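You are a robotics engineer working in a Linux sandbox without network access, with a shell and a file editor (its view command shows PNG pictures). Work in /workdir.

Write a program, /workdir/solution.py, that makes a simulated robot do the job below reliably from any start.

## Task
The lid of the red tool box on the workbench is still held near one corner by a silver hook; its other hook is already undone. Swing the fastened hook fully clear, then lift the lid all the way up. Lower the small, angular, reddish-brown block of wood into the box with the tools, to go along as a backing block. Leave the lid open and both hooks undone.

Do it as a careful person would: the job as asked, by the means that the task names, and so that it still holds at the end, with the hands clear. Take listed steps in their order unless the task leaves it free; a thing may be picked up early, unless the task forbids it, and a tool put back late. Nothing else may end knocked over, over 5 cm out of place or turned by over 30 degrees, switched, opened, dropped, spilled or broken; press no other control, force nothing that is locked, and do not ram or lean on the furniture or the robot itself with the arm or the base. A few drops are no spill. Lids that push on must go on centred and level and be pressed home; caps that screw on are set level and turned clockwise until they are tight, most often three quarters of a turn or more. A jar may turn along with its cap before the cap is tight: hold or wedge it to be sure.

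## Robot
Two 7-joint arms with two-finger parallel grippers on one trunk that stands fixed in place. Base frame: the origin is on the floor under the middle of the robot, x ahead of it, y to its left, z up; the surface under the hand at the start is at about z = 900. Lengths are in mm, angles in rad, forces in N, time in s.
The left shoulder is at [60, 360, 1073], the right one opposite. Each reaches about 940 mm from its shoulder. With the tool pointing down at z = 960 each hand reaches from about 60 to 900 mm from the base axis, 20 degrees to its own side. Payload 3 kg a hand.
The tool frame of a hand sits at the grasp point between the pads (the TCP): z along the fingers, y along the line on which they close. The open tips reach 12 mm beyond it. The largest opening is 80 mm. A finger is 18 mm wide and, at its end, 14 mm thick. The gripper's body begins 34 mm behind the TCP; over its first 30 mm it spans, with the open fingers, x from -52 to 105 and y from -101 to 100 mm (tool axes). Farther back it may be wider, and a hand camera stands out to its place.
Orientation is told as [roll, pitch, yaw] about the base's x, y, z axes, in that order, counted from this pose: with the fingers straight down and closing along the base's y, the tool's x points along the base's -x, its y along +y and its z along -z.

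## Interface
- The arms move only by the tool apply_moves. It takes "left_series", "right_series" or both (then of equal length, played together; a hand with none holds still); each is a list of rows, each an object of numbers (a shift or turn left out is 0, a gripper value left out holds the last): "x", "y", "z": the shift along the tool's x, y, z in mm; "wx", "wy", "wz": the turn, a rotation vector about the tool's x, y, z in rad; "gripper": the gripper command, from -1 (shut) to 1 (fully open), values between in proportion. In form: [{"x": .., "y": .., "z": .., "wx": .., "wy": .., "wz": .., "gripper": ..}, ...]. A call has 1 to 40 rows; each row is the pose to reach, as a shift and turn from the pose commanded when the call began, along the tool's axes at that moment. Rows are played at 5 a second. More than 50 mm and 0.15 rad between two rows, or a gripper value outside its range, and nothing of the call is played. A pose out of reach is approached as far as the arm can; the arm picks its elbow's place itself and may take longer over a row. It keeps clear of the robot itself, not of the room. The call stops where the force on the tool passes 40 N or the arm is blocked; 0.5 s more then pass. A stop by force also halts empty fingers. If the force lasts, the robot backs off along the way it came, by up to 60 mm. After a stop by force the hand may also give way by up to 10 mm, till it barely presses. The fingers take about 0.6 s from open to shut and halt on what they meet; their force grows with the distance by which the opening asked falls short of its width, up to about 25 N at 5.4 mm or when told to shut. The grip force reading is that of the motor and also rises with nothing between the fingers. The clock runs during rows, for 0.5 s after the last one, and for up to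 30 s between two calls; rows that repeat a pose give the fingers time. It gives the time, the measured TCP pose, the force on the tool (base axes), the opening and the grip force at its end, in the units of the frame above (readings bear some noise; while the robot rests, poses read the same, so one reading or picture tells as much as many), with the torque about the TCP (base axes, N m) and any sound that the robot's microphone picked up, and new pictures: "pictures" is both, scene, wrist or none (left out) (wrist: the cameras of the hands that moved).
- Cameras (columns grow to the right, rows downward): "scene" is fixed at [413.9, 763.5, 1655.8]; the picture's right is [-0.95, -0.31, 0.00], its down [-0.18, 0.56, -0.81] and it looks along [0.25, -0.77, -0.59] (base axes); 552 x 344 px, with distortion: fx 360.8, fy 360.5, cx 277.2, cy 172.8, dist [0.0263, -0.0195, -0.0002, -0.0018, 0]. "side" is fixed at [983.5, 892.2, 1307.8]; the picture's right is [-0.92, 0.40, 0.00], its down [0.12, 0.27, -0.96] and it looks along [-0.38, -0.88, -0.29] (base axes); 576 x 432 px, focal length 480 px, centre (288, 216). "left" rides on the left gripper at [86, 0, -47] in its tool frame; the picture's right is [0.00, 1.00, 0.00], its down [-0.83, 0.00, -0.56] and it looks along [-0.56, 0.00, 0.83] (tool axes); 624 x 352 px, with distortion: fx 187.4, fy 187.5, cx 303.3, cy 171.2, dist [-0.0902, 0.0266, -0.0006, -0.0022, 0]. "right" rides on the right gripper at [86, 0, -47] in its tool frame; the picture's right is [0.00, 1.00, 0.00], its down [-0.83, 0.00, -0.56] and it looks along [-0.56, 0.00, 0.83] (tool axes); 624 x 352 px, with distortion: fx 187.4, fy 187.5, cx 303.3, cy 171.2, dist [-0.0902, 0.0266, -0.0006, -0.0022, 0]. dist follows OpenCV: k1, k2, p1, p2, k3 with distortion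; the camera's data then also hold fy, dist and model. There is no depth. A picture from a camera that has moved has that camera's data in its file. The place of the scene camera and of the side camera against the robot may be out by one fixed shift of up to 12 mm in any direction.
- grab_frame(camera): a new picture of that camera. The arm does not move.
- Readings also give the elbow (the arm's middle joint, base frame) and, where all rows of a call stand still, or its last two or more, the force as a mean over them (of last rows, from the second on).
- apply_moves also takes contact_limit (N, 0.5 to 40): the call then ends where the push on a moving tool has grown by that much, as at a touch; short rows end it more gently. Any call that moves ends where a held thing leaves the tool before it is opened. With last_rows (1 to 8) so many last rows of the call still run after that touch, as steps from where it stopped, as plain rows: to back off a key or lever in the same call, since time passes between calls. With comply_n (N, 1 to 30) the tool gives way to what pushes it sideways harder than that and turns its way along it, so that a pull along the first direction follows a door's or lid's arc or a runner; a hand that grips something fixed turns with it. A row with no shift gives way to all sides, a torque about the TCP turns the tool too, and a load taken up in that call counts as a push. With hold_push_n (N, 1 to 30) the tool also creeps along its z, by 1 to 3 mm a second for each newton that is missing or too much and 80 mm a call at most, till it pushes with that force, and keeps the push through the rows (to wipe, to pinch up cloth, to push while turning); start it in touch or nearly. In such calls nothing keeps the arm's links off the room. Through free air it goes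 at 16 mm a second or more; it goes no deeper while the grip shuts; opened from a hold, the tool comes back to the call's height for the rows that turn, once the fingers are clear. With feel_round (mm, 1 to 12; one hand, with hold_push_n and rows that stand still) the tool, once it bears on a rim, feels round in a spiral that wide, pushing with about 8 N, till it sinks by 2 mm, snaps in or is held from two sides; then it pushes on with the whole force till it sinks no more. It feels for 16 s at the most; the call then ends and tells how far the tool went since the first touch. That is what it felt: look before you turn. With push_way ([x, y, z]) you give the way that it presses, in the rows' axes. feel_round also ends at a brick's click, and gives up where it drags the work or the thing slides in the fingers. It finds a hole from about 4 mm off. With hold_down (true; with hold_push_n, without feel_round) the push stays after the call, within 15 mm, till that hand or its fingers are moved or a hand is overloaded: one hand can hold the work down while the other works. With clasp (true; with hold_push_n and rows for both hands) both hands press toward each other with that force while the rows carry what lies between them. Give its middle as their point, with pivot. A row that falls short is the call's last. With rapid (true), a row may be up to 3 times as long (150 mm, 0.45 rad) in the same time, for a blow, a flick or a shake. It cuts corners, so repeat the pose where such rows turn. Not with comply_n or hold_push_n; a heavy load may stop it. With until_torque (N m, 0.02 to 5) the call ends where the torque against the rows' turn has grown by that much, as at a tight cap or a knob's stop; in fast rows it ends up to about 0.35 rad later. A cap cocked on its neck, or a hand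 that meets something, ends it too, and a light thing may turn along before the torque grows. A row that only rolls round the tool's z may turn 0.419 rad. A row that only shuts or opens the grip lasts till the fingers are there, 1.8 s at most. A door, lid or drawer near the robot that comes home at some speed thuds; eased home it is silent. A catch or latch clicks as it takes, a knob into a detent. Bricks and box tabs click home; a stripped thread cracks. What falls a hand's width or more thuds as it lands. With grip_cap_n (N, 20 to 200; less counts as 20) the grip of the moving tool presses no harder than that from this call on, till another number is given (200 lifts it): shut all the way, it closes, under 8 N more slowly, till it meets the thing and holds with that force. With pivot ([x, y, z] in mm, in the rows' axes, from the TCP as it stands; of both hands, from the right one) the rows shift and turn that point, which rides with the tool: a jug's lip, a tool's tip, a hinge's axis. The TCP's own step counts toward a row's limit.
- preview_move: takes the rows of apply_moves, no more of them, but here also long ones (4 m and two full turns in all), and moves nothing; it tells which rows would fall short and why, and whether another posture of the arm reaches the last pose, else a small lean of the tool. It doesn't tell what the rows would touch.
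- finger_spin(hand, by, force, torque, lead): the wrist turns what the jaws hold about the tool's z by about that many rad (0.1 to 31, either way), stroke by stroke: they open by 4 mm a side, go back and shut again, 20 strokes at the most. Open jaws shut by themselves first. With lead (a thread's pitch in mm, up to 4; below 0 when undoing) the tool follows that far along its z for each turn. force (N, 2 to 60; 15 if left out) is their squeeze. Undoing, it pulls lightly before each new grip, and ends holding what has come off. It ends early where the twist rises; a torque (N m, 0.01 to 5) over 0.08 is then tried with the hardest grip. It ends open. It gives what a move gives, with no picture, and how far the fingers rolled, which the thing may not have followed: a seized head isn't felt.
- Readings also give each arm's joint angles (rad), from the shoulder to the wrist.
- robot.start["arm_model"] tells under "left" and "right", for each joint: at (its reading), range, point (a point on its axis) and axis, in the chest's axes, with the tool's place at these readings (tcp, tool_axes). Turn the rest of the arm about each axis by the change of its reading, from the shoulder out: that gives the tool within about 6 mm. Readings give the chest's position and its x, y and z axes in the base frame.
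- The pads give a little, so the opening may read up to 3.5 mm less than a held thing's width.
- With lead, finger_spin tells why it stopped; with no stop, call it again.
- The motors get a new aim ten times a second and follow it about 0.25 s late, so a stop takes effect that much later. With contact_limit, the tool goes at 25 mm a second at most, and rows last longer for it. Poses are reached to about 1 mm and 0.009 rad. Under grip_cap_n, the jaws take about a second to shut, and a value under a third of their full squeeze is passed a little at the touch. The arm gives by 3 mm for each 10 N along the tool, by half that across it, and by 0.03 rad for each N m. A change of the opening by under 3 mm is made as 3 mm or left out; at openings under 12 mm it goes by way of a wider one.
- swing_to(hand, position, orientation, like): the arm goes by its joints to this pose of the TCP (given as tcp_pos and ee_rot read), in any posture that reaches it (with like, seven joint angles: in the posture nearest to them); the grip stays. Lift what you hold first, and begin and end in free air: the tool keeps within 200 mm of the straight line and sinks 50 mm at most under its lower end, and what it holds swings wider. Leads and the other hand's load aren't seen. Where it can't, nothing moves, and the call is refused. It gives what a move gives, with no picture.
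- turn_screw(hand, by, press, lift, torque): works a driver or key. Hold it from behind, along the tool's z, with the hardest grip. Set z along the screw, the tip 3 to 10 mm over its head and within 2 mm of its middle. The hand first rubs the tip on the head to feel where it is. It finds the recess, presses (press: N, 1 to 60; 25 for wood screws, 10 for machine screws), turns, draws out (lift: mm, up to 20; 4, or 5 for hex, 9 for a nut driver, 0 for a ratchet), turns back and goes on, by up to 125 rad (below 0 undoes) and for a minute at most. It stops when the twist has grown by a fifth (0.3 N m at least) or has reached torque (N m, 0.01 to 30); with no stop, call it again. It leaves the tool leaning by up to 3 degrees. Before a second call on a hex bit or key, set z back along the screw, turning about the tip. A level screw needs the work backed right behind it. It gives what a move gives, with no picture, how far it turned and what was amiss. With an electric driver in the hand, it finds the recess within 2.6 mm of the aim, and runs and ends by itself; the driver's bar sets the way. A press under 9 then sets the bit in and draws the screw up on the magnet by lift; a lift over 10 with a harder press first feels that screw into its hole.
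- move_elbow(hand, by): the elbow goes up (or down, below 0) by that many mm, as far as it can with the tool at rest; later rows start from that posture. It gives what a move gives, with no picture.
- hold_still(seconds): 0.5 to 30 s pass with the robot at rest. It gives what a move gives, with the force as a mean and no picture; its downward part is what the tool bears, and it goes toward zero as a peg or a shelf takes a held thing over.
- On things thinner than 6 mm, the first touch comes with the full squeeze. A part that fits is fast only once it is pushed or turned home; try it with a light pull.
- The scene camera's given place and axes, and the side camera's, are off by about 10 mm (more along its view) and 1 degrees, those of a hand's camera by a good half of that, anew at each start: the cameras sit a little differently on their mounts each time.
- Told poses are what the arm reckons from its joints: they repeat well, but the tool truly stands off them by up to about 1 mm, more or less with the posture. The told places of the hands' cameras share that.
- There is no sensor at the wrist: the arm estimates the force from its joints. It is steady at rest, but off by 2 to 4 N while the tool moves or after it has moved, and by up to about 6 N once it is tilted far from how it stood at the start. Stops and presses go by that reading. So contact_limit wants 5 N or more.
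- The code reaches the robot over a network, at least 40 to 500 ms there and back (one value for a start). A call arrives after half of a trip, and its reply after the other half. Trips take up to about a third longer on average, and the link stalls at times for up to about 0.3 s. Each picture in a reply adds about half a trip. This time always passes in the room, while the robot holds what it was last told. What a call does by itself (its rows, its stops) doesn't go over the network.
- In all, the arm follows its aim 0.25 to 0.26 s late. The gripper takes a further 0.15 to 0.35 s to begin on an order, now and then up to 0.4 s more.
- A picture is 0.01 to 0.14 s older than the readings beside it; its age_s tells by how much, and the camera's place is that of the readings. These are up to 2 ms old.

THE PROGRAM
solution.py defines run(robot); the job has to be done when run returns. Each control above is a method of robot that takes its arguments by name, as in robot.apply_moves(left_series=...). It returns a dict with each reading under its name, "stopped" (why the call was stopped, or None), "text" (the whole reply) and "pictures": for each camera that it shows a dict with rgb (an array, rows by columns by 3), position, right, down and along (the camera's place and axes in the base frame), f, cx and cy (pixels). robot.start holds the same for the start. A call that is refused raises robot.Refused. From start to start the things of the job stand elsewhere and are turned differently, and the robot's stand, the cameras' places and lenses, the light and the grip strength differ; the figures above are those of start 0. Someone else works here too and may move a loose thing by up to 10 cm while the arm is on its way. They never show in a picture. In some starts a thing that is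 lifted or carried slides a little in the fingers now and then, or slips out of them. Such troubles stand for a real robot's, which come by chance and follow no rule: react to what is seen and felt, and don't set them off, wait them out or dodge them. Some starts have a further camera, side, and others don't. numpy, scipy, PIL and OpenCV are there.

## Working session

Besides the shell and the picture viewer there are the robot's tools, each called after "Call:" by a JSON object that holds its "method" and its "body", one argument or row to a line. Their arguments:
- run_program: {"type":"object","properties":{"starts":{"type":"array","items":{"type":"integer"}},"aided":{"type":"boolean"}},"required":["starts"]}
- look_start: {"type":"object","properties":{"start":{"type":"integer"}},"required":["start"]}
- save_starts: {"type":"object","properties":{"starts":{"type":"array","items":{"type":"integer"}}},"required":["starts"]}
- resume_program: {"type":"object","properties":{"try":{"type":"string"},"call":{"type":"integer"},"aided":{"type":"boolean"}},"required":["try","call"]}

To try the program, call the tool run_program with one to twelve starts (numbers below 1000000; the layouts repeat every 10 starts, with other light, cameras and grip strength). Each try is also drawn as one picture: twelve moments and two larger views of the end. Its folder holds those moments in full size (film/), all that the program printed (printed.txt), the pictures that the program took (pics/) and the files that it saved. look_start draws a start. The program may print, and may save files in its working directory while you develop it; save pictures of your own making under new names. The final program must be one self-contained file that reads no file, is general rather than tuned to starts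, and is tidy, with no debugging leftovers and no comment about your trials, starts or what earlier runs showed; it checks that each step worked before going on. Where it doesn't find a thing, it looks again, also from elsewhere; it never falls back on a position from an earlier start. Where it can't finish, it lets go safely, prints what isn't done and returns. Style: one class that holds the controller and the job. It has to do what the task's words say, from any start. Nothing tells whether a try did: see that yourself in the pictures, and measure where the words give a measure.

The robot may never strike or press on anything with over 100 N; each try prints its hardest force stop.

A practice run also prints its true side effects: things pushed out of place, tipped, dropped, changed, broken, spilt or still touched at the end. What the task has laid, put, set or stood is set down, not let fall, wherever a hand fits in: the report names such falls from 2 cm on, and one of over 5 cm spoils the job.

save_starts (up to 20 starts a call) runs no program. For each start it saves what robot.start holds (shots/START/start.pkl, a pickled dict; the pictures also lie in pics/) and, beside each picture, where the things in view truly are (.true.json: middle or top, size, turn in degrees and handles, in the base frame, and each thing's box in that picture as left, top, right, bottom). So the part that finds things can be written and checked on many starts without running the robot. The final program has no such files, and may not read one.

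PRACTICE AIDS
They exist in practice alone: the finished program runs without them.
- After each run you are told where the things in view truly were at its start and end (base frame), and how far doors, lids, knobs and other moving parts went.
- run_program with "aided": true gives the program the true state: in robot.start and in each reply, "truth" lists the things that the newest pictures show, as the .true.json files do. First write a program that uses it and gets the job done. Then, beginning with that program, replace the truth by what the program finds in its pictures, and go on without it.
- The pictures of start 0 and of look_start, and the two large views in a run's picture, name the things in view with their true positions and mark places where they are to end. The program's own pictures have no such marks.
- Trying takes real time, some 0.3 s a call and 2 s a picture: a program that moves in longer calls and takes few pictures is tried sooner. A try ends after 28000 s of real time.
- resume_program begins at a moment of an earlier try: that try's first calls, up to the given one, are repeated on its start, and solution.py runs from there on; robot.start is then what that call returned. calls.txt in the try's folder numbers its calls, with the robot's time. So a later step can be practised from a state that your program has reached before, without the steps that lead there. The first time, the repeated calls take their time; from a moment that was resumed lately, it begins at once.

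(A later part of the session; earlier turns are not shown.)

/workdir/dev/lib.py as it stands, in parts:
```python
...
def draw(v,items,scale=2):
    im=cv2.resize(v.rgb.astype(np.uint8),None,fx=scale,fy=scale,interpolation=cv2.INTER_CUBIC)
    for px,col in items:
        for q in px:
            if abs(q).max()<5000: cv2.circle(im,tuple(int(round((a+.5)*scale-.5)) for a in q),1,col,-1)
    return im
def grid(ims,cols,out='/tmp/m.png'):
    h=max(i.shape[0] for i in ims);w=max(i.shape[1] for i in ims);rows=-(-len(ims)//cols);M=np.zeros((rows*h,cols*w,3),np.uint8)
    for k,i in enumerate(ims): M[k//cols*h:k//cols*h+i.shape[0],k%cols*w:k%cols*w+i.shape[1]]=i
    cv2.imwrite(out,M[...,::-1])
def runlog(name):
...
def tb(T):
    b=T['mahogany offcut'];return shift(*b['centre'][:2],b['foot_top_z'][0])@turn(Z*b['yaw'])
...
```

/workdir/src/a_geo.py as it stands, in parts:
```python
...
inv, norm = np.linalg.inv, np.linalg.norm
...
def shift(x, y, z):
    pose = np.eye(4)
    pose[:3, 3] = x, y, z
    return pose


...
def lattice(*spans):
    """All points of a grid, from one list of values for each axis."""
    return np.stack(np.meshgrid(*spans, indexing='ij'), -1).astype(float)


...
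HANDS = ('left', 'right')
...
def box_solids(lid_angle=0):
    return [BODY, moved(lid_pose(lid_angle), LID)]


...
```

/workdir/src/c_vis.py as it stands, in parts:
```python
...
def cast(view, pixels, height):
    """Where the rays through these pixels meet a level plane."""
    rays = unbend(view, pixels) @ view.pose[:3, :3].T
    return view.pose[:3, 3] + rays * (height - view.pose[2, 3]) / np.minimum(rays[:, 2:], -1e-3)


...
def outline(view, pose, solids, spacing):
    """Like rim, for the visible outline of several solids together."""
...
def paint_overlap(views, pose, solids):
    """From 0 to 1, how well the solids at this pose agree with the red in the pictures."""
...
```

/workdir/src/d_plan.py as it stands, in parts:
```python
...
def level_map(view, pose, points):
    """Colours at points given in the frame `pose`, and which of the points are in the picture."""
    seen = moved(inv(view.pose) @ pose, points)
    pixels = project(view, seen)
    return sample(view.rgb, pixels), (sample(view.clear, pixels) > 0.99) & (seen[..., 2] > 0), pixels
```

Call:
{"method": "run_program", "body": {
  "starts": [26,27,28,29],
  "aided": true
}}

```text
start 26: the program ran to its end; ended at 272 s after 126 calls; force stops 0; side effects: none; picture: runs/011_start26/film.png
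truly, at the start (base frame, mm): right tool box hook middle [556.0, -137.0, 1007.0], turned to 0.0 degrees (shut 0.0, open 80.0); red tool box lid middle [713.0, -125.0, 1049.0], turned to -0.0 degrees (shut 0.0, open 105.0); mahogany offcut middle [857.0, 371.0, 933.0], turned -137.0 degrees; red tool box middle [713.0, -125.0, 957.0], turned -37.0 degrees; left tool box hook middle [668.0, 12.0, 988.0], turned to 80.0 degrees (shut 0.0, open 80.0)
truly, at the end (base frame, mm): right tool box hook middle [548.0, -150.0, 988.0], turned to 80.0 degrees (shut 0.0, open 80.0); red tool box lid middle [855.0, -235.0, 1118.0], turned to 105.0 degrees (shut 0.0, open 105.0); mahogany offcut middle [785.0, -31.0, 934.0], turned -130.0 degrees; red tool box middle [714.0, -128.0, 957.0], turned -37.0 degrees
truly, parts that move: right tool box hook turns from 0 (shut) to 80 (open) degrees: 0 at the start, 0 to 80 on the way, 80 at the end; red tool box lid turns from 0 (shut) to 105 (open) degrees: -0 at the start, -0 to 105 on the way, 105 at the end; left tool box hook turns from 0 (shut) to 80 (open) degrees: 80 at the start, 80 to 80 on the way, 80 at the end; outer handscrew handle turns from 0 (shut) to 360 (open) degrees: -0 at the start, -0 to -0 on the way, -0 at the end; handscrew jaw turns from -12 (shut) to 38 (open) degrees: -0 at the start, -0 to -0 on the way, -0 at the end; blue bar clamp pad slides from 0 (shut) to 25 (open) mm: -0 at the start, -0 to -0 on the way, -0 at the end; inner handscrew handle turns from 0 (shut) to 360 (open) degrees: -0 at the start, -0 to -0 on the way, 0 at the end; blue bar clamp handle turns from 0 (shut) to 360 (open) degrees: -0 at the start, -0 to -0 on the way, -0 at the end
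Done: both hooks are undone, the lid is open and the block is in the box.

start 27: the program ran to its end; ended at 344 s after 150 calls; force stops 0; side effects: none; picture: runs/011_start27/film.png
truly, at the start (base frame, mm): right tool box hook middle [451.0, -213.0, 1007.0], turned to 0.0 degrees (shut 0.0, open 80.0); red tool box lid middle [606.0, -241.0, 1049.0], turned to -0.0 degrees (shut 0.0, open 105.0); mahogany offcut middle [847.0, 267.0, 933.0], turned -180.0 degrees; red tool box middle [607.0, -242.0, 957.0], turned -52.0 degrees; left tool box hook middle [598.0, -97.0, 988.0], turned to 80.0 degrees (shut 0.0, open 80.0)
truly, at the end (base frame, mm): right tool box hook middle [441.0, -221.0, 988.0], turned to 80.0 degrees (shut 0.0, open 80.0); red tool box lid middle [717.0, -381.0, 1118.0], turned to 105.0 degrees (shut 0.0, open 105.0); mahogany offcut middle [706.0, -163.0, 934.0], turned -148.0 degrees; red tool box middle [607.0, -242.0, 957.0], turned -52.0 degrees
truly, parts that move: right tool box hook turns from 0 (shut) to 80 (open) degrees: 0 at the start, 0 to 80 on the way, 80 at the end; red tool box lid turns from 0 (shut) to 105 (open) degrees: -0 at the start, -0 to 105 on the way, 105 at the end; left tool box hook turns from 0 (shut) to 80 (open) degrees: 80 at the start, 80 to 80 on the way, 80 at the end; outer handscrew handle turns from 0 (shut) to 360 (open) degrees: -0 at the start, -0 to -0 on the way, -0 at the end; blue bar clamp pad slides from 0 (shut) to 25 (open) mm: -0 at the start, -0 to -0 on the way, -0 at the end; handscrew jaw turns from -12 (shut) to 38 (open) degrees: -0 at the start, -0 to -0 on the way, -0 at the end; inner handscrew handle turns from 0 (shut) to 360 (open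) degrees: -0 at the start, -0 to -0 on the way, 0 at the end; blue bar clamp jaw slides from 0 (shut) to 420 (open) mm: 0 at the start, 0 to 0 on the way, 0 at the end
Not done: opening the lid (the lid did not come all the way up).

start 28: the program ran to its end; ended at 222 s after 91 calls; force stops 0; side effects: none; picture: runs/011_start28/film.png
truly, at the start (base frame, mm): right tool box hook middle [537.0, -20.0, 1007.0], turned to 0.0 degrees (shut 0.0, open 80.0); red tool box lid middle [681.0, -87.0, 1049.0], turned to -0.0 degrees (shut 0.0, open 105.0); mahogany offcut middle [918.0, 338.0, 933.0], turned -180.0 degrees; red tool box middle [681.0, -87.0, 957.0], turned -66.0 degrees; left tool box hook middle [709.0, 55.0, 988.0], turned to 80.0 degrees (shut 0.0, open 80.0)
truly, at the end (base frame, mm): right tool box hook middle [526.0, -25.0, 988.0], turned to 80.0 degrees (shut 0.0, open 80.0); red tool box lid middle [751.0, -251.0, 1118.0], turned to 105.0 degrees (shut 0.0, open 105.0); mahogany offcut middle [560.0, -140.0, 934.0], turned 16.0 degrees; red tool box middle [681.0, -88.0, 957.0], turned -67.0 degrees
truly, parts that move: right tool box hook turns from 0 (shut) to 80 (open) degrees: 0 at the start, 0 to 80 on the way, 80 at the end; red tool box lid turns from 0 (shut) to 105 (open) degrees: -0 at the start, -0 to 105 on the way, 105 at the end; left tool box hook turns from 0 (shut) to 80 (open) degrees: 80 at the start, 80 to 80 on the way, 80 at the end; outer handscrew handle turns from 0 (shut) to 360 (open) degrees: -0 at the start, -0 to -0 on the way, -0 at the end; inner handscrew handle turns from 0 (shut) to 360 (open) degrees: -0 at the start, -0 to -0 on the way, 0 at the end; handscrew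 jaw turns from -12 (shut) to 38 (open) degrees: -0 at the start, -0 to -0 on the way, -0 at the end; blue bar clamp pad slides from 0 (shut) to 25 (open) mm: -0 at the start, -0 to -0 on the way, -0 at the end; blue bar clamp jaw slides from 0 (shut) to 420 (open) mm: 0 at the start, 0 to 0 on the way, 0 at the end
Done: both hooks are undone, the lid is open and the block is in the box.

start 29: the program ran to its end; ended at 247 s after 126 calls; force stops 0; side effects: none; picture: runs/011_start29/film.png
truly, at the start (base frame, mm): right tool box hook middle [322.0, -108.0, 1007.0], turned to 0.0 degrees (shut 0.0, open 80.0); red tool box lid middle [480.0, -114.0, 1049.0], turned to -0.0 degrees (shut 0.0, open 105.0); mahogany offcut middle [811.0, 309.0, 933.0], turned 62.0 degrees; red tool box middle [480.0, -114.0, 957.0], turned -43.0 degrees; left tool box hook middle [450.0, 28.0, 988.0], turned to 80.0 degrees (shut 0.0, open 80.0); fret spacing card middle [741.0, 106.0, 902.0], turned 163.0 degrees
truly, at the end (base frame, mm): right tool box hook middle [313.0, -118.0, 988.0], turned to 80.0 degrees (shut 0.0, open 80.0); red tool box lid middle [609.0, -235.0, 1118.0], turned to 105.0 degrees (shut 0.0, open 105.0); mahogany offcut middle [564.0, -25.0, 934.0], turned -137.0 degrees; red tool box middle [480.0, -114.0, 957.0], turned -43.0 degrees
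truly, parts that move: right tool box hook turns from 0 (shut) to 80 (open) degrees: 0 at the start, 0 to 80 on the way, 80 at the end; red tool box lid turns from 0 (shut) to 105 (open) degrees: -0 at the start, -0 to 105 on the way, 105 at the end; left tool box hook turns from 0 (shut) to 80 (open) degrees: 80 at the start, 80 to 80 on the way, 80 at the end; blue bar clamp pad slides from 0 (shut) to 25 (open) mm: -0 at the start, -0 to -0 on the way, -0 at the end; blue bar clamp jaw slides from 0 (shut) to 420 (open) mm: 0 at the start, 0 to 0 on the way, 0 at the end; blue bar clamp handle turns from 0 (shut) to 360 (open) degrees: -0 at the start, -0 to -0 on the way, -0 at the end; grey bar clamp handle turns from 0 (shut) to 360 (open) degrees: 0 at the start, 0 to 0 on the way, 0 at the end; grey bar clamp pad slides from 0 (shut) to 25 (open) mm: 0 at the start, 0 to 0 on the way, 0 at the end
Not done: opening the lid (the lid did not come all the way up).
```

```bash
cd /workdir; ls runs/011_start26; for s in 26 27; do echo == $s; grep '^<' runs/011_start$s/trace.txt | cut -c1-250; done
```

```text
calls.txt
film
film.png
log.pkl
pics
printed.txt
solution.py
trace.txt
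== 26
< find_box (4.4s) box err [ 5.3 13.5  0.   0.   0.   0.1]
< survey (9.0s) box err [-0.1 -0.3 -0.6  0.   0.   0.3] hooks [-0.9 76.7] left [  4.4  -6.2 -16.1   0.8  -0.3   0.2] right [-4.6 -1.8  6.1 -0.2 -0.2  0.1] scene [-0.8  1.6 28.7 -0.6  0.3  0.7] side [ 5.1 11.  -1.1 -0.2  0.1 -0.4]
< fit_box (0.1s) share 0.97 step [-0.3 -0.5  0.   0.   0.  -0.1] err [-0.5 -0.8 -0.6  0.   0.   0.2]
< box_stands (0.0s) [('right', 0.0)] -> True
< touch (0.0s) past 0.3
< feel_front (0.0s) box err [-1.3 -0.7 -0.6  0.   0.   0.1] -> True
< undo_hook (0.3s) [77.2 76.7] 0 [80.0, -0.0, 80.0]
< fit_box (0.1s) share 1.23 step [ 1.5 -0.5  0.   0.   0.   0.2] err [ 0.2 -1.2 -0.6  0.   0.   0.2]
< box_stands (0.1s) [('right', 0.0)] -> True
< touch (0.0s) past -1.1
< feel_front (0.0s) box err [-1.4 -1.1 -0.6  0.   0.   0. ] -> True
< fit_box (0.1s) share 0.69 step [ 2.  -0.5  0.   0.   0.  -0.3] err [-0.4  0.4 -0.6  0.   0.   0. ]
< open_lid (0.5s) [77.2 76.7] 105 [80.0, 105.0, 80.0]
< map_tools (0.1s) 
< free_spots (0.1s) 
< box_stands (0.1s) [('scene', 0.0), ('side', 0.0)] -> True
< examine (1.2s) at [857.6 369.4 934. ] [ 855.8  372.3  902.9    0.     0.  -137.5] inbox [-188.1  484.6    3.5] err [-0.  -1.8  0.9 -0.   0.  -0.5] tilt 0
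< find_block (1.8s) 
< plan (13.9s) left cost 5.59 w 53.4 pitch 10 target(box) [-224.     2.     0.    -0.1   -0.   179.6]
< follow_block [ 857.   372.5  902.9    0.1    0.2 -137.3] inbox [-187.3  485.5    3.5] err [-1.  -1.1  0.9 -0.2  0.1 -0.3] tilt 0
< box_stands (0.0s) [('left', 0.0)] -> True
< follow_block None truth [ 827.  320.  902.   -0.   -0. -130.] tilt 0
< pick (0.4s)  -> False
< box_stands (0.1s) [('scene', 0.0), ('side', 0.0)] -> True
< examine (1.3s) at [860.1 373.5 936.9] [ 826.3  320.8  902.8    0.    -0.1 -130.8] inbox [-180.7  425.7    3.4] err [-0.2 -1.1  0.8  0.  -0.  -0.8] tilt 0
< find_block (1.3s) 
< plan (15.3s) left cost 6.79 w 53.4 pitch 0 target(box) [-244.2  -78.5    0.    -0.    -0.1 -173.8]
< follow_block [ 826.1  320.9  903.3    0.     0.2 -130.7] inbox [-180.9  425.6    3.8] err [-0.1 -1.3  1.3 -0.1  0.1 -0.7] tilt 0
< box_stands (0.0s) [('left', 0.0)] -> True
< follow_block [ 826.5  321.3  902.5    0.2    0.3 -130.8] inbox [-180.8  426.2    3.1] err [-0.7 -1.2  0.5 -0.2  0.2 -0.8] tilt 0
< box_stands (0.0s) [('left', 0.0)] -> True
< pick (0.4s)  -> True
< held err (tool axes) [ 1.9 -0.3  0.6] {'name': 'mahogany offcut', 'centre': [471.0, -44.0, 1036.0], 'size': [95.0, 57.0, 61.0], 'yaw': 148.0, 'tilt': 0, 'foot_top_z': [1005.0, 1067.0]}
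< box_stands (0.1s) [('left', 0.0), ('scene', 0.0), ('side', 0.0)] -> True
< touch (0.0s) past -0.6
< deliver (0.3s) [471.8 -43.2 899.5   0.    0.1 149.2] inbox [-244.2  -78.5    0. ] err [-2.2  0.1 -0.5  0.  -0.   1.2] tilt 0 -> True
< box_stands (0.1s) [('scene', 0.0), ('side', 0.0)] -> True
< examine (1.4s) at [ 474.5  -46.4 1058.4] [469.7 -42.7 900.6   0.    0.  146.8] inbox [-246.2  -79.3    1.2] err [-0.1  0.8  0.6  0.   0.  -1.2] tilt 0
< find_block (1.4s) 
< plan (10.6s) right cost 0.97 w 53.5 pitch 15 target(box) [ -2.2 121.    4.    0.   -0.  -93.2]
< follow_block [469.6 -42.8 901.2  -0.1  -0.  147.2] inbox [-246.2  -79.4    1.7] err [-0.1  0.9  1.2 -0.   0.1 -0.8] tilt 0
< box_stands (0.0s) [('right', 0.0)] -> True
< follow_block [469.9 -43.2 900.6  -0.3  -0.1 146.9] inbox [-245.7  -79.6    1.2] err [-0.5  1.1  0.6 -0.1  0.2 -1.1] tilt 0
< box_stands (0.0s) [('right', 0.0)] -> True
< pick (0.5s)  -> True
< held err (tool axes) [ 1.2 -1.1 -0.1] {'name': 'mahogany offcut', 'centre': [785.0, -31.0, 1074.0], 'size': [95.0, 57.0, 61.0], 'yaw': -130.0, 'tilt': 1, 'foot_top_z': [1044.0, 1105.0]}
< box_stands (0.1s) [('right', 0.019), ('scene', 0.0), ('side', 0.01)] -> True
< touch (0.0s) past -0.7
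< deliver (0.3s) [ 785.1  -29.9  903.5    0.    -0.  -130.3] inbox [ -2.2 121.    4. ] err [-0.9 -0.6 -0.5  0.   0.  -0.3] tilt 0 -> True
< box_stands (0.1s) [('scene', 0.0), ('side', 0.007)] -> True
< examine (1.2s) at [ 789.8  -28.3 1057.7] [ 789.1  -37.7  905.6    1.4  -10.  -130.8] inbox [  5.6 117.2   6.2] err [ 2.5  7.4  1.6  7.7 -2.4 -1.1] tilt 0
< find_block (1.2s) 
< fit_box (0.1s) share 0.80 step [-0.  -0.9  0.   0.   0.  -0.6] err [-0.4 -0.6 -0.6  0.   0.  -0.6]
< inspect (0.2s) [71.5 77.4] 105 [80.0, 105.0, 80.0] -> True
== 27
< find_box (4.6s) box err [ 3.5 -3.   0.   0.   0.  -0.3]
< survey (8.8s) box err [-0.7  0.8 -0.6  0.   0.  -0. ] hooks [-1.  75.8] left [ 3.7 -0.8  3.  -0.2 -0.2  0. ] right [ 2.4  1.9 -3.3 -0.   0.2  0.5] scene [-1.5  2.7 15.2 -0.7 -0.2 -0.1] side [ 0.8 -0.4 15.5 -0.2  0.1 -0.2]
< fit_box (0.1s) share 1.01 step [ 0.3 -0.4  0.   0.   0.  -0.2] err [-0.5  0.4 -0.6  0.   0.  -0.2]
< box_stands (0.0s) [('right', 0.0)] -> True
< touch (0.0s) past 0.5
< feel_front (0.0s) box err [ 0.   0.4 -0.6  0.   0.  -0.2] -> True
< undo_hook (0.3s) [78.4 75.8] 0 [80.0, -0.0, 80.0]
< fit_box (0.1s) share 1.09 step [-1.2  0.4  0.   0.   0.   0.2] err [-1.2  0.8 -0.6  0.   0.  -0. ]
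< box_stands (0.0s) [('right', 0.0)] -> True
< touch (0.0s) past -0.0
< feel_front (0.0s) box err [-1.2  0.8 -0.6  0.   0.  -0. ] -> True
< fit_box (0.1s) share 0.70 step [ 0.6  1.1  0.   0.   0.  -0.2] err [-0.7  1.8 -0.6  0.   0.  -0.1]
< open_lid (0.5s) [78.4 75.8] 105 [80.0, 105.0, 80.0]
< map_tools (0.1s) 
< free_spots (0.1s) 
< box_stands (0.1s) [('scene', 0.0), ('side', 0.0)] -> True
< examine (1.3s) at [849.8 259.1 934. ] [847.2 269.6 903.2  -0.    0.  179.7] inbox [-253.7  502.7    3.7] err [-0.2 -2.6  1.2  0.   0.  -0.3] tilt 0
< find_block (1.9s) 
< plan (11.4s) left cost 5.94 w 53.0 pitch 5 target(box) [-223.7  222.5    0.    -0.     0.   171.7]
< follow_block [847.6 269.7 903.1   0.1   0.4 179.4] inbox [-253.5  503.     3.7] err [-0.6 -2.7  1.1  0.2 -0.  -0.6] tilt 0
< box_stands (0.0s) [('left', 0.0)] -> True
< follow_block None truth [ 813.  177.  902.   -0.   -0. -176.] tilt 0
< pick (0.4s)  -> False
< box_stands (0.1s) [('scene', 0.0), ('side', 0.0)] -> True
< examine (1.2s) at [851.2 267.6 937.2] [ 814.4  178.8  903.2    0.5   -3.2 -176.5] inbox [-202.4  420.8    3.8] err [-1.5 -1.7  1.2  2.1  0.3 -0.6] tilt 0
< find_block (1.2s) 
< plan (12.3s) left cost 6.63 w 53.0 pitch 5 target(box) [-223.8  221.1    1.    -0.3    3.2  175.3]
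< follow_block [ 814.4  178.1  903.5    0.5   -3.2 -176.8] inbox [-201.8  420.4    4.1] err [-1.5 -1.   1.5  2.1  0.2 -0.9] tilt 0
< box_stands (0.0s) [('left', 0.001)] -> True
< follow_block [ 814.9  178.4  902.5    0.5   -2.9 -176.8] inbox [-201.8  420.9    3.1] err [-2.  -1.2  0.5  1.9  0.2 -0.8] tilt 0
< box_stands (0.0s) [('left', 0.0)] -> True
< pick (0.5s)  -> True
< held err (tool axes) [-0.3  0.8  0.1] {'name': 'mahogany offcut', 'centre': [644.0, 73.0, 1037.0], 'size': [95.0, 57.0, 61.0], 'yaw': 123.0, 'tilt': 0, 'foot_top_z': [1006.0, 1068.0]}
< box_stands (0.1s) [('left', 0.0), ('scene', 0.0), ('side', 0.0)] -> True
< touch (0.0s) past 0.6
< deliver (0.3s) [644.   72.5 900.4   0.9   2.4 123.4] inbox [-223.8  221.1    1. ] err [0.1 1.1 0.4 2.1 0.3 0.4] tilt 0 -> True
< box_stands (0.1s) [('scene', 0.0), ('side', 0.0)] -> True
< examine (0.9s) at [ 646.1   68.8 1056.9] [645.7  75.2 900.9   0.    0.  123.2] inbox [-224.9  224.1    1.5] err [ 1.5 -1.8  0.9  0.  -0.   0.2] tilt 0
< find_block (0.9s) 
< plan (10.3s) right cost 1.27 w 53.7 pitch 15 target(box) [ -0.3 124.9   4.    0.   -0.  -96.8]
< follow_block [645.9  73.8 901.1  -0.2  -0.1 123. ] inbox [-223.6  223.4    1.6] err [ 0.1 -1.2  1.1 -0.2  0.1  0. ] tilt 0
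< box_stands (0.0s) [('right', 0.0)] -> True
< follow_block [646.4  73.1 900.3  -0.3  -0.1 122.2] inbox [-222.8  223.3    0.9] err [-0.6 -1.2  0.3 -0.2  0.2 -0.8] tilt 0
< box_stands (0.0s) [('right', 0.001)] -> True
< pick (0.5s)  -> True
< held err (tool axes) [0.4 0.1 0.4] {'name': 'mahogany offcut', 'centre': [706.0, -163.0, 1075.0], 'size': [95.0, 57.0, 61.0], 'yaw': -148.0, 'tilt': 1, 'foot_top_z': [1044.0, 1106.0]}
< box_stands (0.1s) [('right', 0.007), ('scene', 0.0), ('side', 0.0)] -> True
< touch (0.0s) past -1.3
< deliver (0.3s) [ 706.1 -162.8  903.5    0.    -0.  -148.8] inbox [ -0.3 124.9   4. ] err [-0.2 -0.1 -0.5  0.  -0.  -0.8] tilt 0 -> True
< box_stands (0.1s) [('scene', 0.0), ('side', 0.0)] -> True
< examine (1.6s) at [ 710.  -162.6 1058.3] [ 706.9 -161.9  905.1    0.    -0.1 -148.7] inbox [ -0.4 126.1   5.7] err [-1.4 -0.4  1.1  0.1 -0.  -0.7] tilt 0
< find_block (1.6s) 
< fit_box (0.1s) share 0.76 step [-0.4 -1.1  0.   0.   0.   0.1] err [-1.1  0.7 -0.6  0.   0.  -0.1]
< inspect (0.2s) [73.  75.7] 95 [80.0, 105.0, 80.0] -> False
< fit_box (0.1s) share 0.72 step [-0.3  0.7  0.   0.   0.   0.1] err [-1.4  1.3 -0.6  0.   0.   0.1]
< box_stands (0.0s) [('right', 0.0)] -> True
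< touch (0.0s) past 6.0
< feel_front (0.0s) box err [-1.4  1.3 -0.6  0.   0.   0.1] -> False
< fit_box (0.1s) share 0.75 step [ 0.4 -0.3  0.   0.   0.  -0. ] err [-1.   1.  -0.6  0.   0.   0. ]
< box_stands (0.0s) [('right', 0.0)] -> True
< touch (0.0s) past 5.7
< feel_front (0.0s) box err [-1.   1.  -0.6  0.   0.   0. ] -> False
< fit_box (0.1s) share 0.74 step [-0.1  0.1  0.   0.   0.   0.1] err [-1.1  1.1 -0.6  0.   0.   0.1]
< box_stands (0.0s) [('right', 0.0)] -> True
< touch (0.0s) past 5.7
< feel_front (0.0s) box err [-1.1  1.1 -0.6  0.   0.   0.1] -> False
< fit_box (0.1s) share 0.74 step [ 0.3  0.   0.   0.   0.  -0.1] err [-0.7  1.1 -0.6  0.   0.   0. ]
< box_stands (0.0s) [('right', 0.0)] -> True
< touch (0.0s) past 6.2
< feel_front (0.0s) box err [-0.7  1.1 -0.6  0.   0.   0. ] -> False
< fit_box (0.1s) share 0.71 step [-0.4  0.1  0.   0.   0.   0. ] err [-1.1  1.2 -0.6  0.   0.   0.1]
< box_stands (0.0s) [('right', 0.0)] -> True
< touch (0.0s) past 5.7
< feel_front (0.0s) box err [-1.1  1.2 -0.6  0.   0.   0.1] -> False
```

View /workdir/runs/011_start27/film.png

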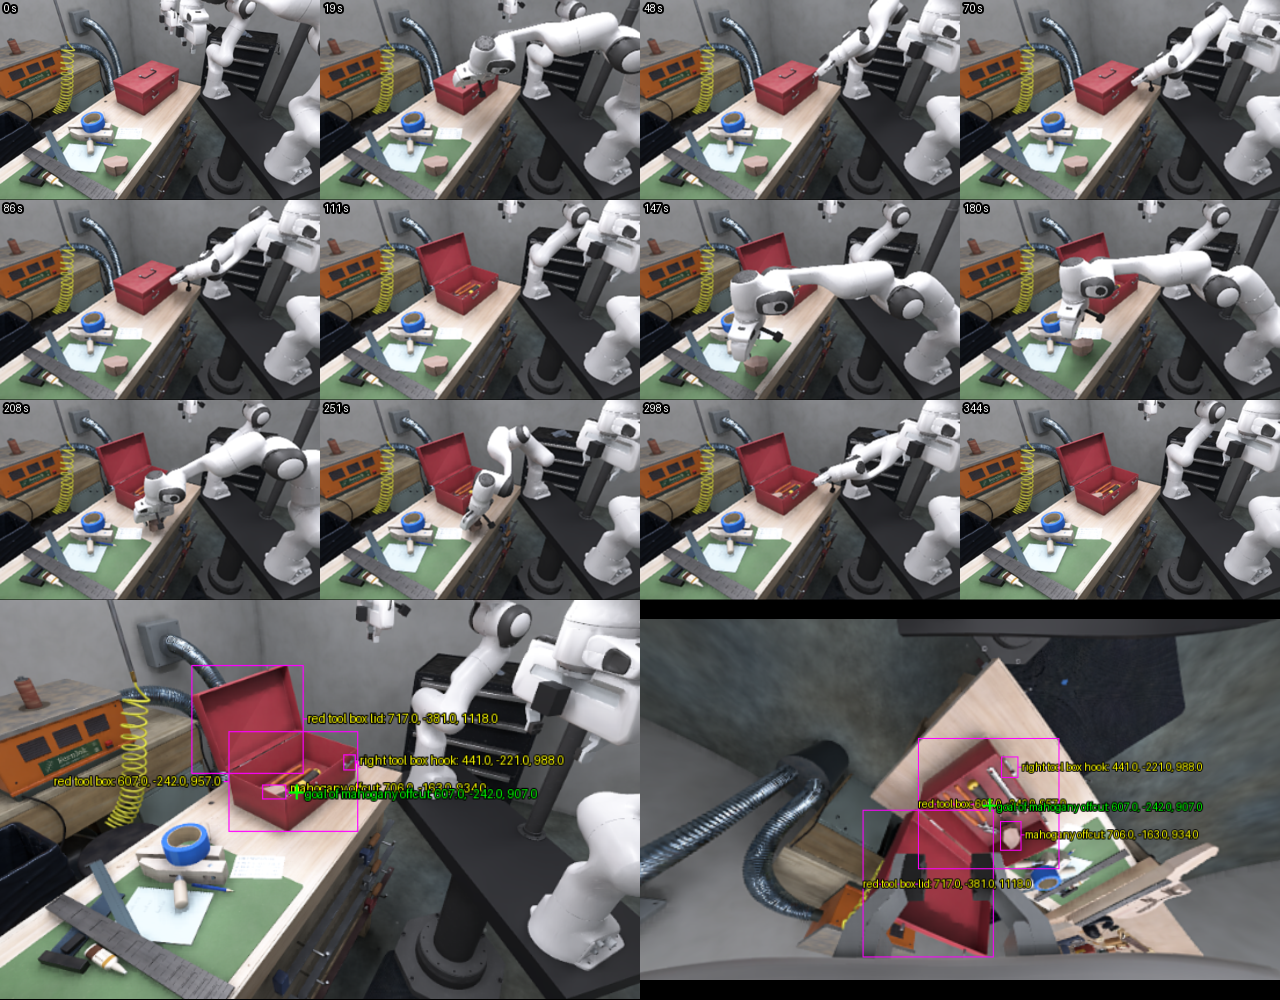

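```bash
cd /workdir; for s in 28 29; do echo == $s; grep '^<' runs/011_start$s/trace.txt | grep -v 'box_stands\|find_block' | cut -c1-220 | head -32; done; grep -B1 -A12 '> map_tools' runs/011_start27/trace.txt | cut -c1-200; tail -3 runs/011_start27/trace.txt| cut -c1-200; cd dev; python3 - <<'E'
from lib import *
ims=[]
for s in (26,27,28,29):
    log=runlog(f'011_start{s}')
    for st in ('inspect','open_lid'):
        l=[l for l in log if l['stage']==st][0 if st=='inspect' else 1];v=l['v']
        print(s,st,np.array([paint_overlap([v],l['box'],box_solids(a)) for a in (0,45,80,90,95,100,105)])*100)
        ims.append(draw(v,[(outline(v,l['box'],box_solids(105),6)[1],(0,255,255))],1))
    l=[l for l in log if l['stage']=='examine'][-1];ims.append(draw(l['v'],[],1))
grid(ims,3)
E
```

```text
== 28
< find_box (4.3s) box err [-1.3 -2.8  0.   0.   0.   0.5]
< survey (8.8s) box err [ 0.3  0.1 -1.   0.   0.  -0.1] hooks [-1.3 76. ] left [ 5.7 -3.6  9.8  0.1  0.1 -0.2] right [ 1.7  1.1  9.9  0.2 -0.4 -0.1] scene [ -0.1   5.  -11.9  -0.5  -0.2  -0.8] side [ 0.9 -3.4 -6.3  0.3  
< fit_box (0.1s) share 0.91 step [ 0.4  0.1  0.   0.   0.  -0.1] err [ 0.7  0.2 -1.   0.   0.  -0.2]
< touch (0.0s) past -0.4
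< feel_front (0.0s) box err [ 0.1  0.3 -1.   0.   0.  -0.2] -> True
< undo_hook (0.3s) [77.2 76. ] 0 [80.0, -0.0, 80.0]
< fit_box (0.1s) share 1.05 step [ 1.4 -0.6  0.   0.   0.  -0.1] err [ 1.5 -0.2 -1.   0.   0.  -0.2]
< touch (0.0s) past -2.0
< feel_front (0.0s) box err [-0.8 -0.2 -1.   0.   0.  -0.4] -> True
< fit_box (0.1s) share 0.54 step [ 2.   0.5  0.   0.   0.  -0.2] err [ 0.7  0.5 -1.   0.   0.  -0.2]
< open_lid (0.5s) [77.2 76. ] 105 [80.0, 105.0, 80.0]
< map_tools (0.1s) 
< free_spots (0.1s) 
< examine (1.3s) at [930.2 320.9 934. ] [918.7 337.8 900.6  -0.1   0.1 179.6] inbox [-299.5  384.9    1.6] err [-0.7  0.2 -1.4  0.1  0.1 -0.4] tilt 0
< plan (10.0s) left cost 12.16 w 54.1 pitch 20 target(box) [   0.3 -130.2    4.    -0.     0.1   79.6]
< follow_block [918.  338.6 902.3  -0.5  -0.1 179.3] inbox [-300.4  384.5    3.3] err [ 0.  -0.6  0.3 -0.1  0.3 -0.7] tilt 0
< follow_block [918.3 338.9 902.   -0.5  -0.  179.1] inbox [-300.6  384.9    3. ] err [-0.3 -0.9  0.  -0.   0.3 -0.9] tilt 0
< pick (0.5s)  -> True
< held err (tool axes) [ 1.1  0.2 -0.8] {'name': 'mahogany offcut', 'centre': [564.0, -139.0, 1078.0], 'size': [95.0, 57.0, 61.0], 'yaw': 16.0, 'tilt': 0, 'foot_top_z': [1047.0, 1108.0]}
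< touch (0.0s) past -3.4
< deliver (0.4s) [ 562.2 -139.7  903.1    0.1    0.1   12.6] inbox [   0.3 -130.2    4. ] err [ 2.2 -0.3 -0.9  0.1  0.1 -3.4] tilt 0 -> True
< examine (1.2s) at [ 558.2 -138.  1057.5] [ 560.1 -140.4  903.7    0.1    0.    17. ] inbox [   0.1 -132.4    4.6] err [-0.  -0.4 -0.3  0.1  0.   1. ] tilt 0
< fit_box (0.1s) share 0.57 step [-2.1  0.5  0.   0.   0.   0.1] err [-1.4  0.9 -1.   0.   0.  -0.1]
< inspect (0.2s) [72.4 76.9] 105 [80.0, 105.0, 80.0] -> True
== 29
< find_box (4.4s) box err [  3.1 -12.4   0.    0.    0.   -0.2]
< survey (8.5s) box err [ 0.3 -0.3 -0.2  0.   0.  -0.1] hooks [-1.4 75.6] left [ 2.5 -7.6  0.4  0.4  0.1 -0.3] right [  1.8   3.  -19.8  -0.2   0.1  -0. ] scene [-6.9 -3.6 15.3  0.4 -0.6  0.3] side [-3.8  6.5  3.3 -0.1 -
< fit_box (0.1s) share 1.07 step [ 0.3  0.6  0.   0.   0.  -0. ] err [ 0.7  0.3 -0.2  0.   0.  -0.2]
< touch (0.0s) past -0.5
< feel_front (0.0s) box err [ 0.2  0.3 -0.2  0.   0.  -0.2] -> True
< undo_hook (0.3s) [77.4 75.6] 0 [80.0, -0.0, 80.0]
< fit_box (0.1s) share 1.28 step [ 0.7 -0.5  0.   0.   0.  -0.1] err [ 0.9 -0.1 -0.2  0.   0.  -0.3]
< touch (0.0s) past -1.5
< feel_front (0.0s) box err [-0.7  0.1 -0.2  0.   0.  -0.3] -> True
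< fit_box (0.1s) share 0.95 step [ 0.3 -0.5  0.   0.   0.   0.2] err [-0.4 -0.4 -0.2  0.   0.  -0.1]
< open_lid (0.4s) [77.4 75.6] 105 [80.0, 105.0, 80.0]
< map_tools (0.1s) 
< free_spots (0.1s) 
< examine (1.2s) at [811.9 302.7 934. ] [811.  310.  903.1  -0.    0.1  62.3] inbox [-50.6 535.9   3.3] err [0.9 0.4 1.1 0.  0.  0.3] tilt 0
< plan (10.3s) left cost 1.43 w 53.5 pitch 15 target(box) [ -2.2 123.7   4.    0.    0.  -92.7]
< follow_block [812.8 308.1 903.7  -0.3   0.2  61. ] inbox [-48.  535.7   4. ] err [ 0.  -2.   1.7 -0.2  0.3 -1. ] tilt 0
< follow_block None truth [792. 245. 902.   0.   0.  65.] tilt 0
< pick (0.5s)  -> False
< examine (1.2s) at [807.4 307.4 937.1] [790.9 246.7 903.    0.1   0.   66. ] inbox [-21.8 476.1   3.2] err [ 1.1  1.7  1.   0.1 -0.   1. ] tilt 0
< plan (10.3s) left cost 1.52 w 53.5 pitch 15 target(box) [ -0.2 124.3   4.    0.   -0.1 -94. ]
< follow_block [793.4 244.8 903.4  -0.2   0.   64.1] inbox [-18.7 476.4   3.7] err [ 0.4 -1.3  1.4 -0.1  0.1 -0.9] tilt 0
< follow_block [793.7 244.2 902.9  -0.2   0.2  64.1] inbox [-18.  476.2   3.1] err [-0.  -1.9  0.9 -0.   0.3 -0.9] tilt 0
< pick (0.5s)  -> True
< held err (tool axes) [1.6 0.8 0.1] {'name': 'mahogany offcut', 'centre': [564.0, -25.0, 1074.0], 'size': [95.0, 57.0, 61.0], 'yaw': -137.0, 'tilt': 0, 'foot_top_z': [1043.0, 1105.0]}
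< touch (0.0s) past -1.2
< deliver (0.3s) [ 564.8  -23.7  903.8   -0.    -0.1 -137.5] inbox [ -0.2 124.3   4. ] err [-1.5 -0.4 -0.2  0.  -0.  -0.5] tilt 0 -> True
< examine (1.1s) at [ 568.6  -21.9 1057.7] [ 573.7  -34.2  906.6    7.5  -15.8 -136.1] inbox [ 13.5 122.8   6.8] err [-0.9 13.3  2.6 13.6  0.9  0.1] tilt 0
< fit_box (0.1s) share 0.81 step [-0.4  0.8  0.   0.   0.  -0.2] err [-0.8  0.4 -0.2  0.   0.  -0.3]
< inspect (0.2s) [70.4 72. ] 80 [80.0, 105.0, 80.0] -> False
< fit_box (0.1s) share 0.99 step [ 1.8 -0.5  0.   0.   0.   0. ] err [ 1.  -0.2 -0.2  0.   0.  -0.3]
< touch (0.0s) past 5.2
< feel_front (0.0s) box err [ 1.  -0.2 -0.2  0.   0.  -0.3] -> False
< open_lid (0.5s) [78.4 75.8] 105 [80.0, 105.0, 80.0]
> map_tools
 [47] 106.7 right n=10 p[ 609.  -241.5 1168.1] F[ 0.2 -0.1  0.5] op 79.9 q[-0.4  0.1  0.6  1.7  0.2  1.5  1. ]
< map_tools (0.1s) 
> free_spots
 [49] 111.2 right n=14 p[ 330.7 -359.6 1334.1] F[-1.3  0.8  0.5] op 79.9 q[-0.3 -0.8  0.2  2.1  0.1  1.9 -0.2]
 [50] 115.3 left n=16 p[ 540.2   19.3 1248.4] F[-0.5 -0.3 -0.9] op 79.9 q[ 0.6  0.3 -0.   1.2  0.   1.8 -0. ]
< free_spots (0.1s) 
< box_stands (0.1s) [('scene', 0.0), ('side', 0.0)] -> True
> find_block
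 [54] 120.9 left n=15 p[ 632.9  359.2 1317.3] F[-1.3  0.9 -1.6] op 79.9 q[ 0.3  0.1 -0.3  1.3  0.   1.7 -0. ]
> examine
 [58] 126.5 left n=13 p[ 812.6  290.7 1110.5] F[-1.4  0.6  0.2] op 79.9 q[ 0.2  0.7 -0.2  1.   0.2  1.4 -0.7]
 [60] 130.6 left n=14 p[ 805.7  238.1 1110.9] F[-1.   0.3 -0.8] op 79.9 q[ 0.4  0.7 -0.4  1.   0.2  1.4  0.6]
 [149] 338.5 right n=3 p[ 434.5 -182.6 1033.8] F[ 0.2  0.2 -1.1] op 23.8 q[-0.6 -1.1  1.4  2.7 -0.   0.8  1.6]
Not done: opening the lid (the lid did not come all the way up).
 [150] 344.2 right n=24 p[ 329.9 -360.4 1333.8] F[-0.2 -0.6  0.2] op 23.8 q[ 0.  -0.8 -0.   2.1 -0.   1.8  0. ]
26 inspect [50.56 76.57 90.   90.67 91.43 92.53 94.09]
26 open_lid [50.05 57.28 90.01 91.59 91.83 92.59 92.83]
27 inspect [59.08 89.13 93.48 93.48 93.49 93.49 93.49]
27 open_lid [52.   58.46 88.87 91.6  92.23 92.71 93.08]
28 inspect [52.05 75.   88.32 90.09 91.08 92.13 93.37]
28 open_lid [50.37 57.46 88.49 90.26 90.84 91.64 92.4 ]
29 inspect [65.42 91.13 91.14 91.13 91.14 91.14 91.14]
29 open_lid [56.79 62.8  88.89 89.9  90.38 90.86 91.19]
```

View /tmp/m.png

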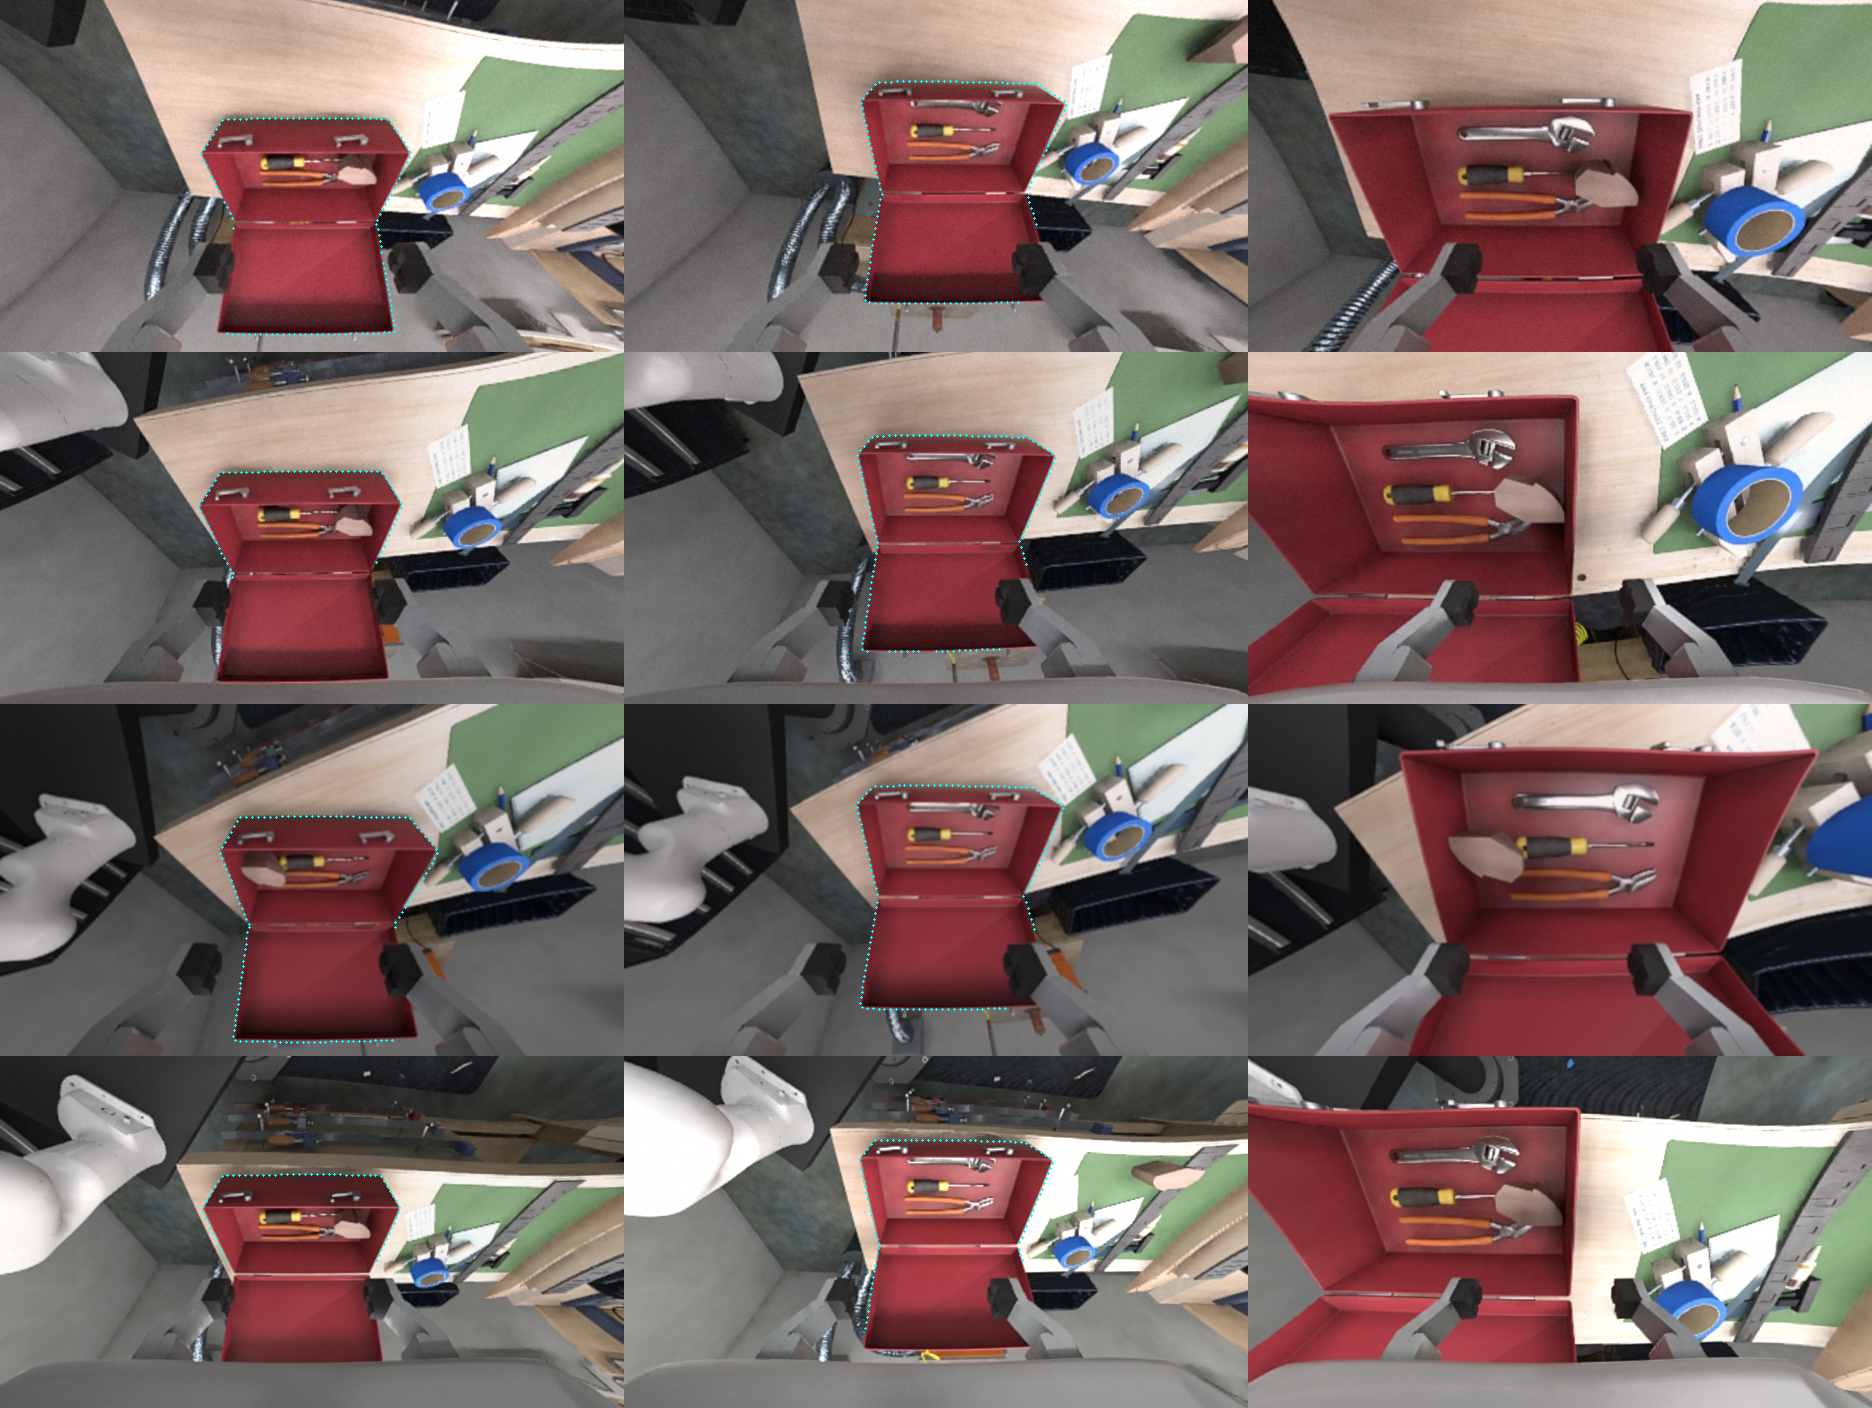

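```bash
cd /workdir/dev; cat > t13.py <<'E'
from lib import *
def tape(log):
    P=[]
    for l in log:
        if l['stage'] in('free_spots','find_block','examine') and l['cam'] in HANDS:
            v=l['v'];r,g,b=np.moveaxis(v.rgb,-1,0);m=ndimage.binary_opening((b>r*1.8+15)&(b>90),iterations=2)
            if m.sum()>200 and not (ndimage.binary_dilation(m,iterations=2)&~v.clear).any():
                px=cv2.convexHull(np.argwhere(m)[:,::-1].astype(np.int32));M=cv2.moments(px);P.append(cast(v,[M['m10']/M['m00'],M['m01']/M['m00']],970)[0])
    return np.median(P,axis=0) if P else None
if __name__=='__main__':
  for r in sys.argv[1:]:
    log=runlog(r);t=tape(log);Bs={tuple(l['truth']['mahogany offcut']['centre']) for l in log if l['stage'] in('pick',)}
    print(r,t,[(b[:2],None if t is None else int(norm((np.array(b)-t)[:2]))) for b in Bs])
E
python3 t13.py 008_start20 008_start21 010_start2{2,3,4,5} 011_start2{6,7,8,9}; python3 - <<'E'
from lib import *
ims=[]
for s,k in ((27,(2,3)),(29,(2,3)),(26,(2,3))):
    log=runlog(f'011_start{s}');E=[l for l in log if l['stage']=='examine'];V=[E[i]['v'] for i in k];c=tb(E[k[0]]['truth'])[:3,3]
    cells=lattice(np.arange(-260,261,1.5),np.arange(-260,261,1.5),[0])[:,:,0]
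    C=[level_map(v,shift(*c),cells) for v in V]
    L=[np.log(cv2.GaussianBlur(x[0].astype(np.float32),(0,0),2)+10) for x in C];seen=C[0][1]&C[1][1];d=L[0]-L[1];d-=np.median(d[seen],axis=0)
    D=np.hypot(.2*d.mean(-1),norm(np.diff(d),axis=-1))
    ims+=[(C[0][0]*C[0][1][...,None]).astype(np.uint8),(C[1][0]*C[1][1][...,None]).astype(np.uint8),np.stack([(D*1000).clip(0,255),(D>.15)*255,~seen*128],-1).astype(np.uint8)]
grid(ims,3)
E
```

```text
008_start20 None [((882.0, 373.0), None)]
008_start21 [788.83 134.91 970.  ] [((834.0, 302.0), 173)]
010_start22 [911.8  168.54 970.  ] [((834.0, 386.0), 230), ((813.0, 381.0), 234), ((821.0, 381.0), 231)]
010_start23 [941.24  86.11 970.  ] [((667.0, 80.0), 274), ((850.0, 255.0), 191)]
010_start24 [886.83  48.31 970.  ] [((672.0, 53.0), 214), ((835.0, 295.0), 252)]
010_start25 [912.06 112.18 970.  ] [((671.0, 88.0), 242), ((914.0, 327.0), 214), ((917.0, 320.0), 207)]
011_start26 [835.61 135.   970.  ] [((470.0, -42.0), 406), ((827.0, 320.0), 185), ((857.0, 371.0), 236)]
011_start27 [921.43  27.45 970.  ] [((847.0, 267.0), 250), ((645.0, 73.0), 280), ((813.0, 177.0), 184)]
011_start28 [776.14 168.83 970.  ] [((918.0, 338.0), 220)]
011_start29 [878.24  63.04 970.  ] [((811.0, 309.0), 254), ((792.0, 245.0), 201)]
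```

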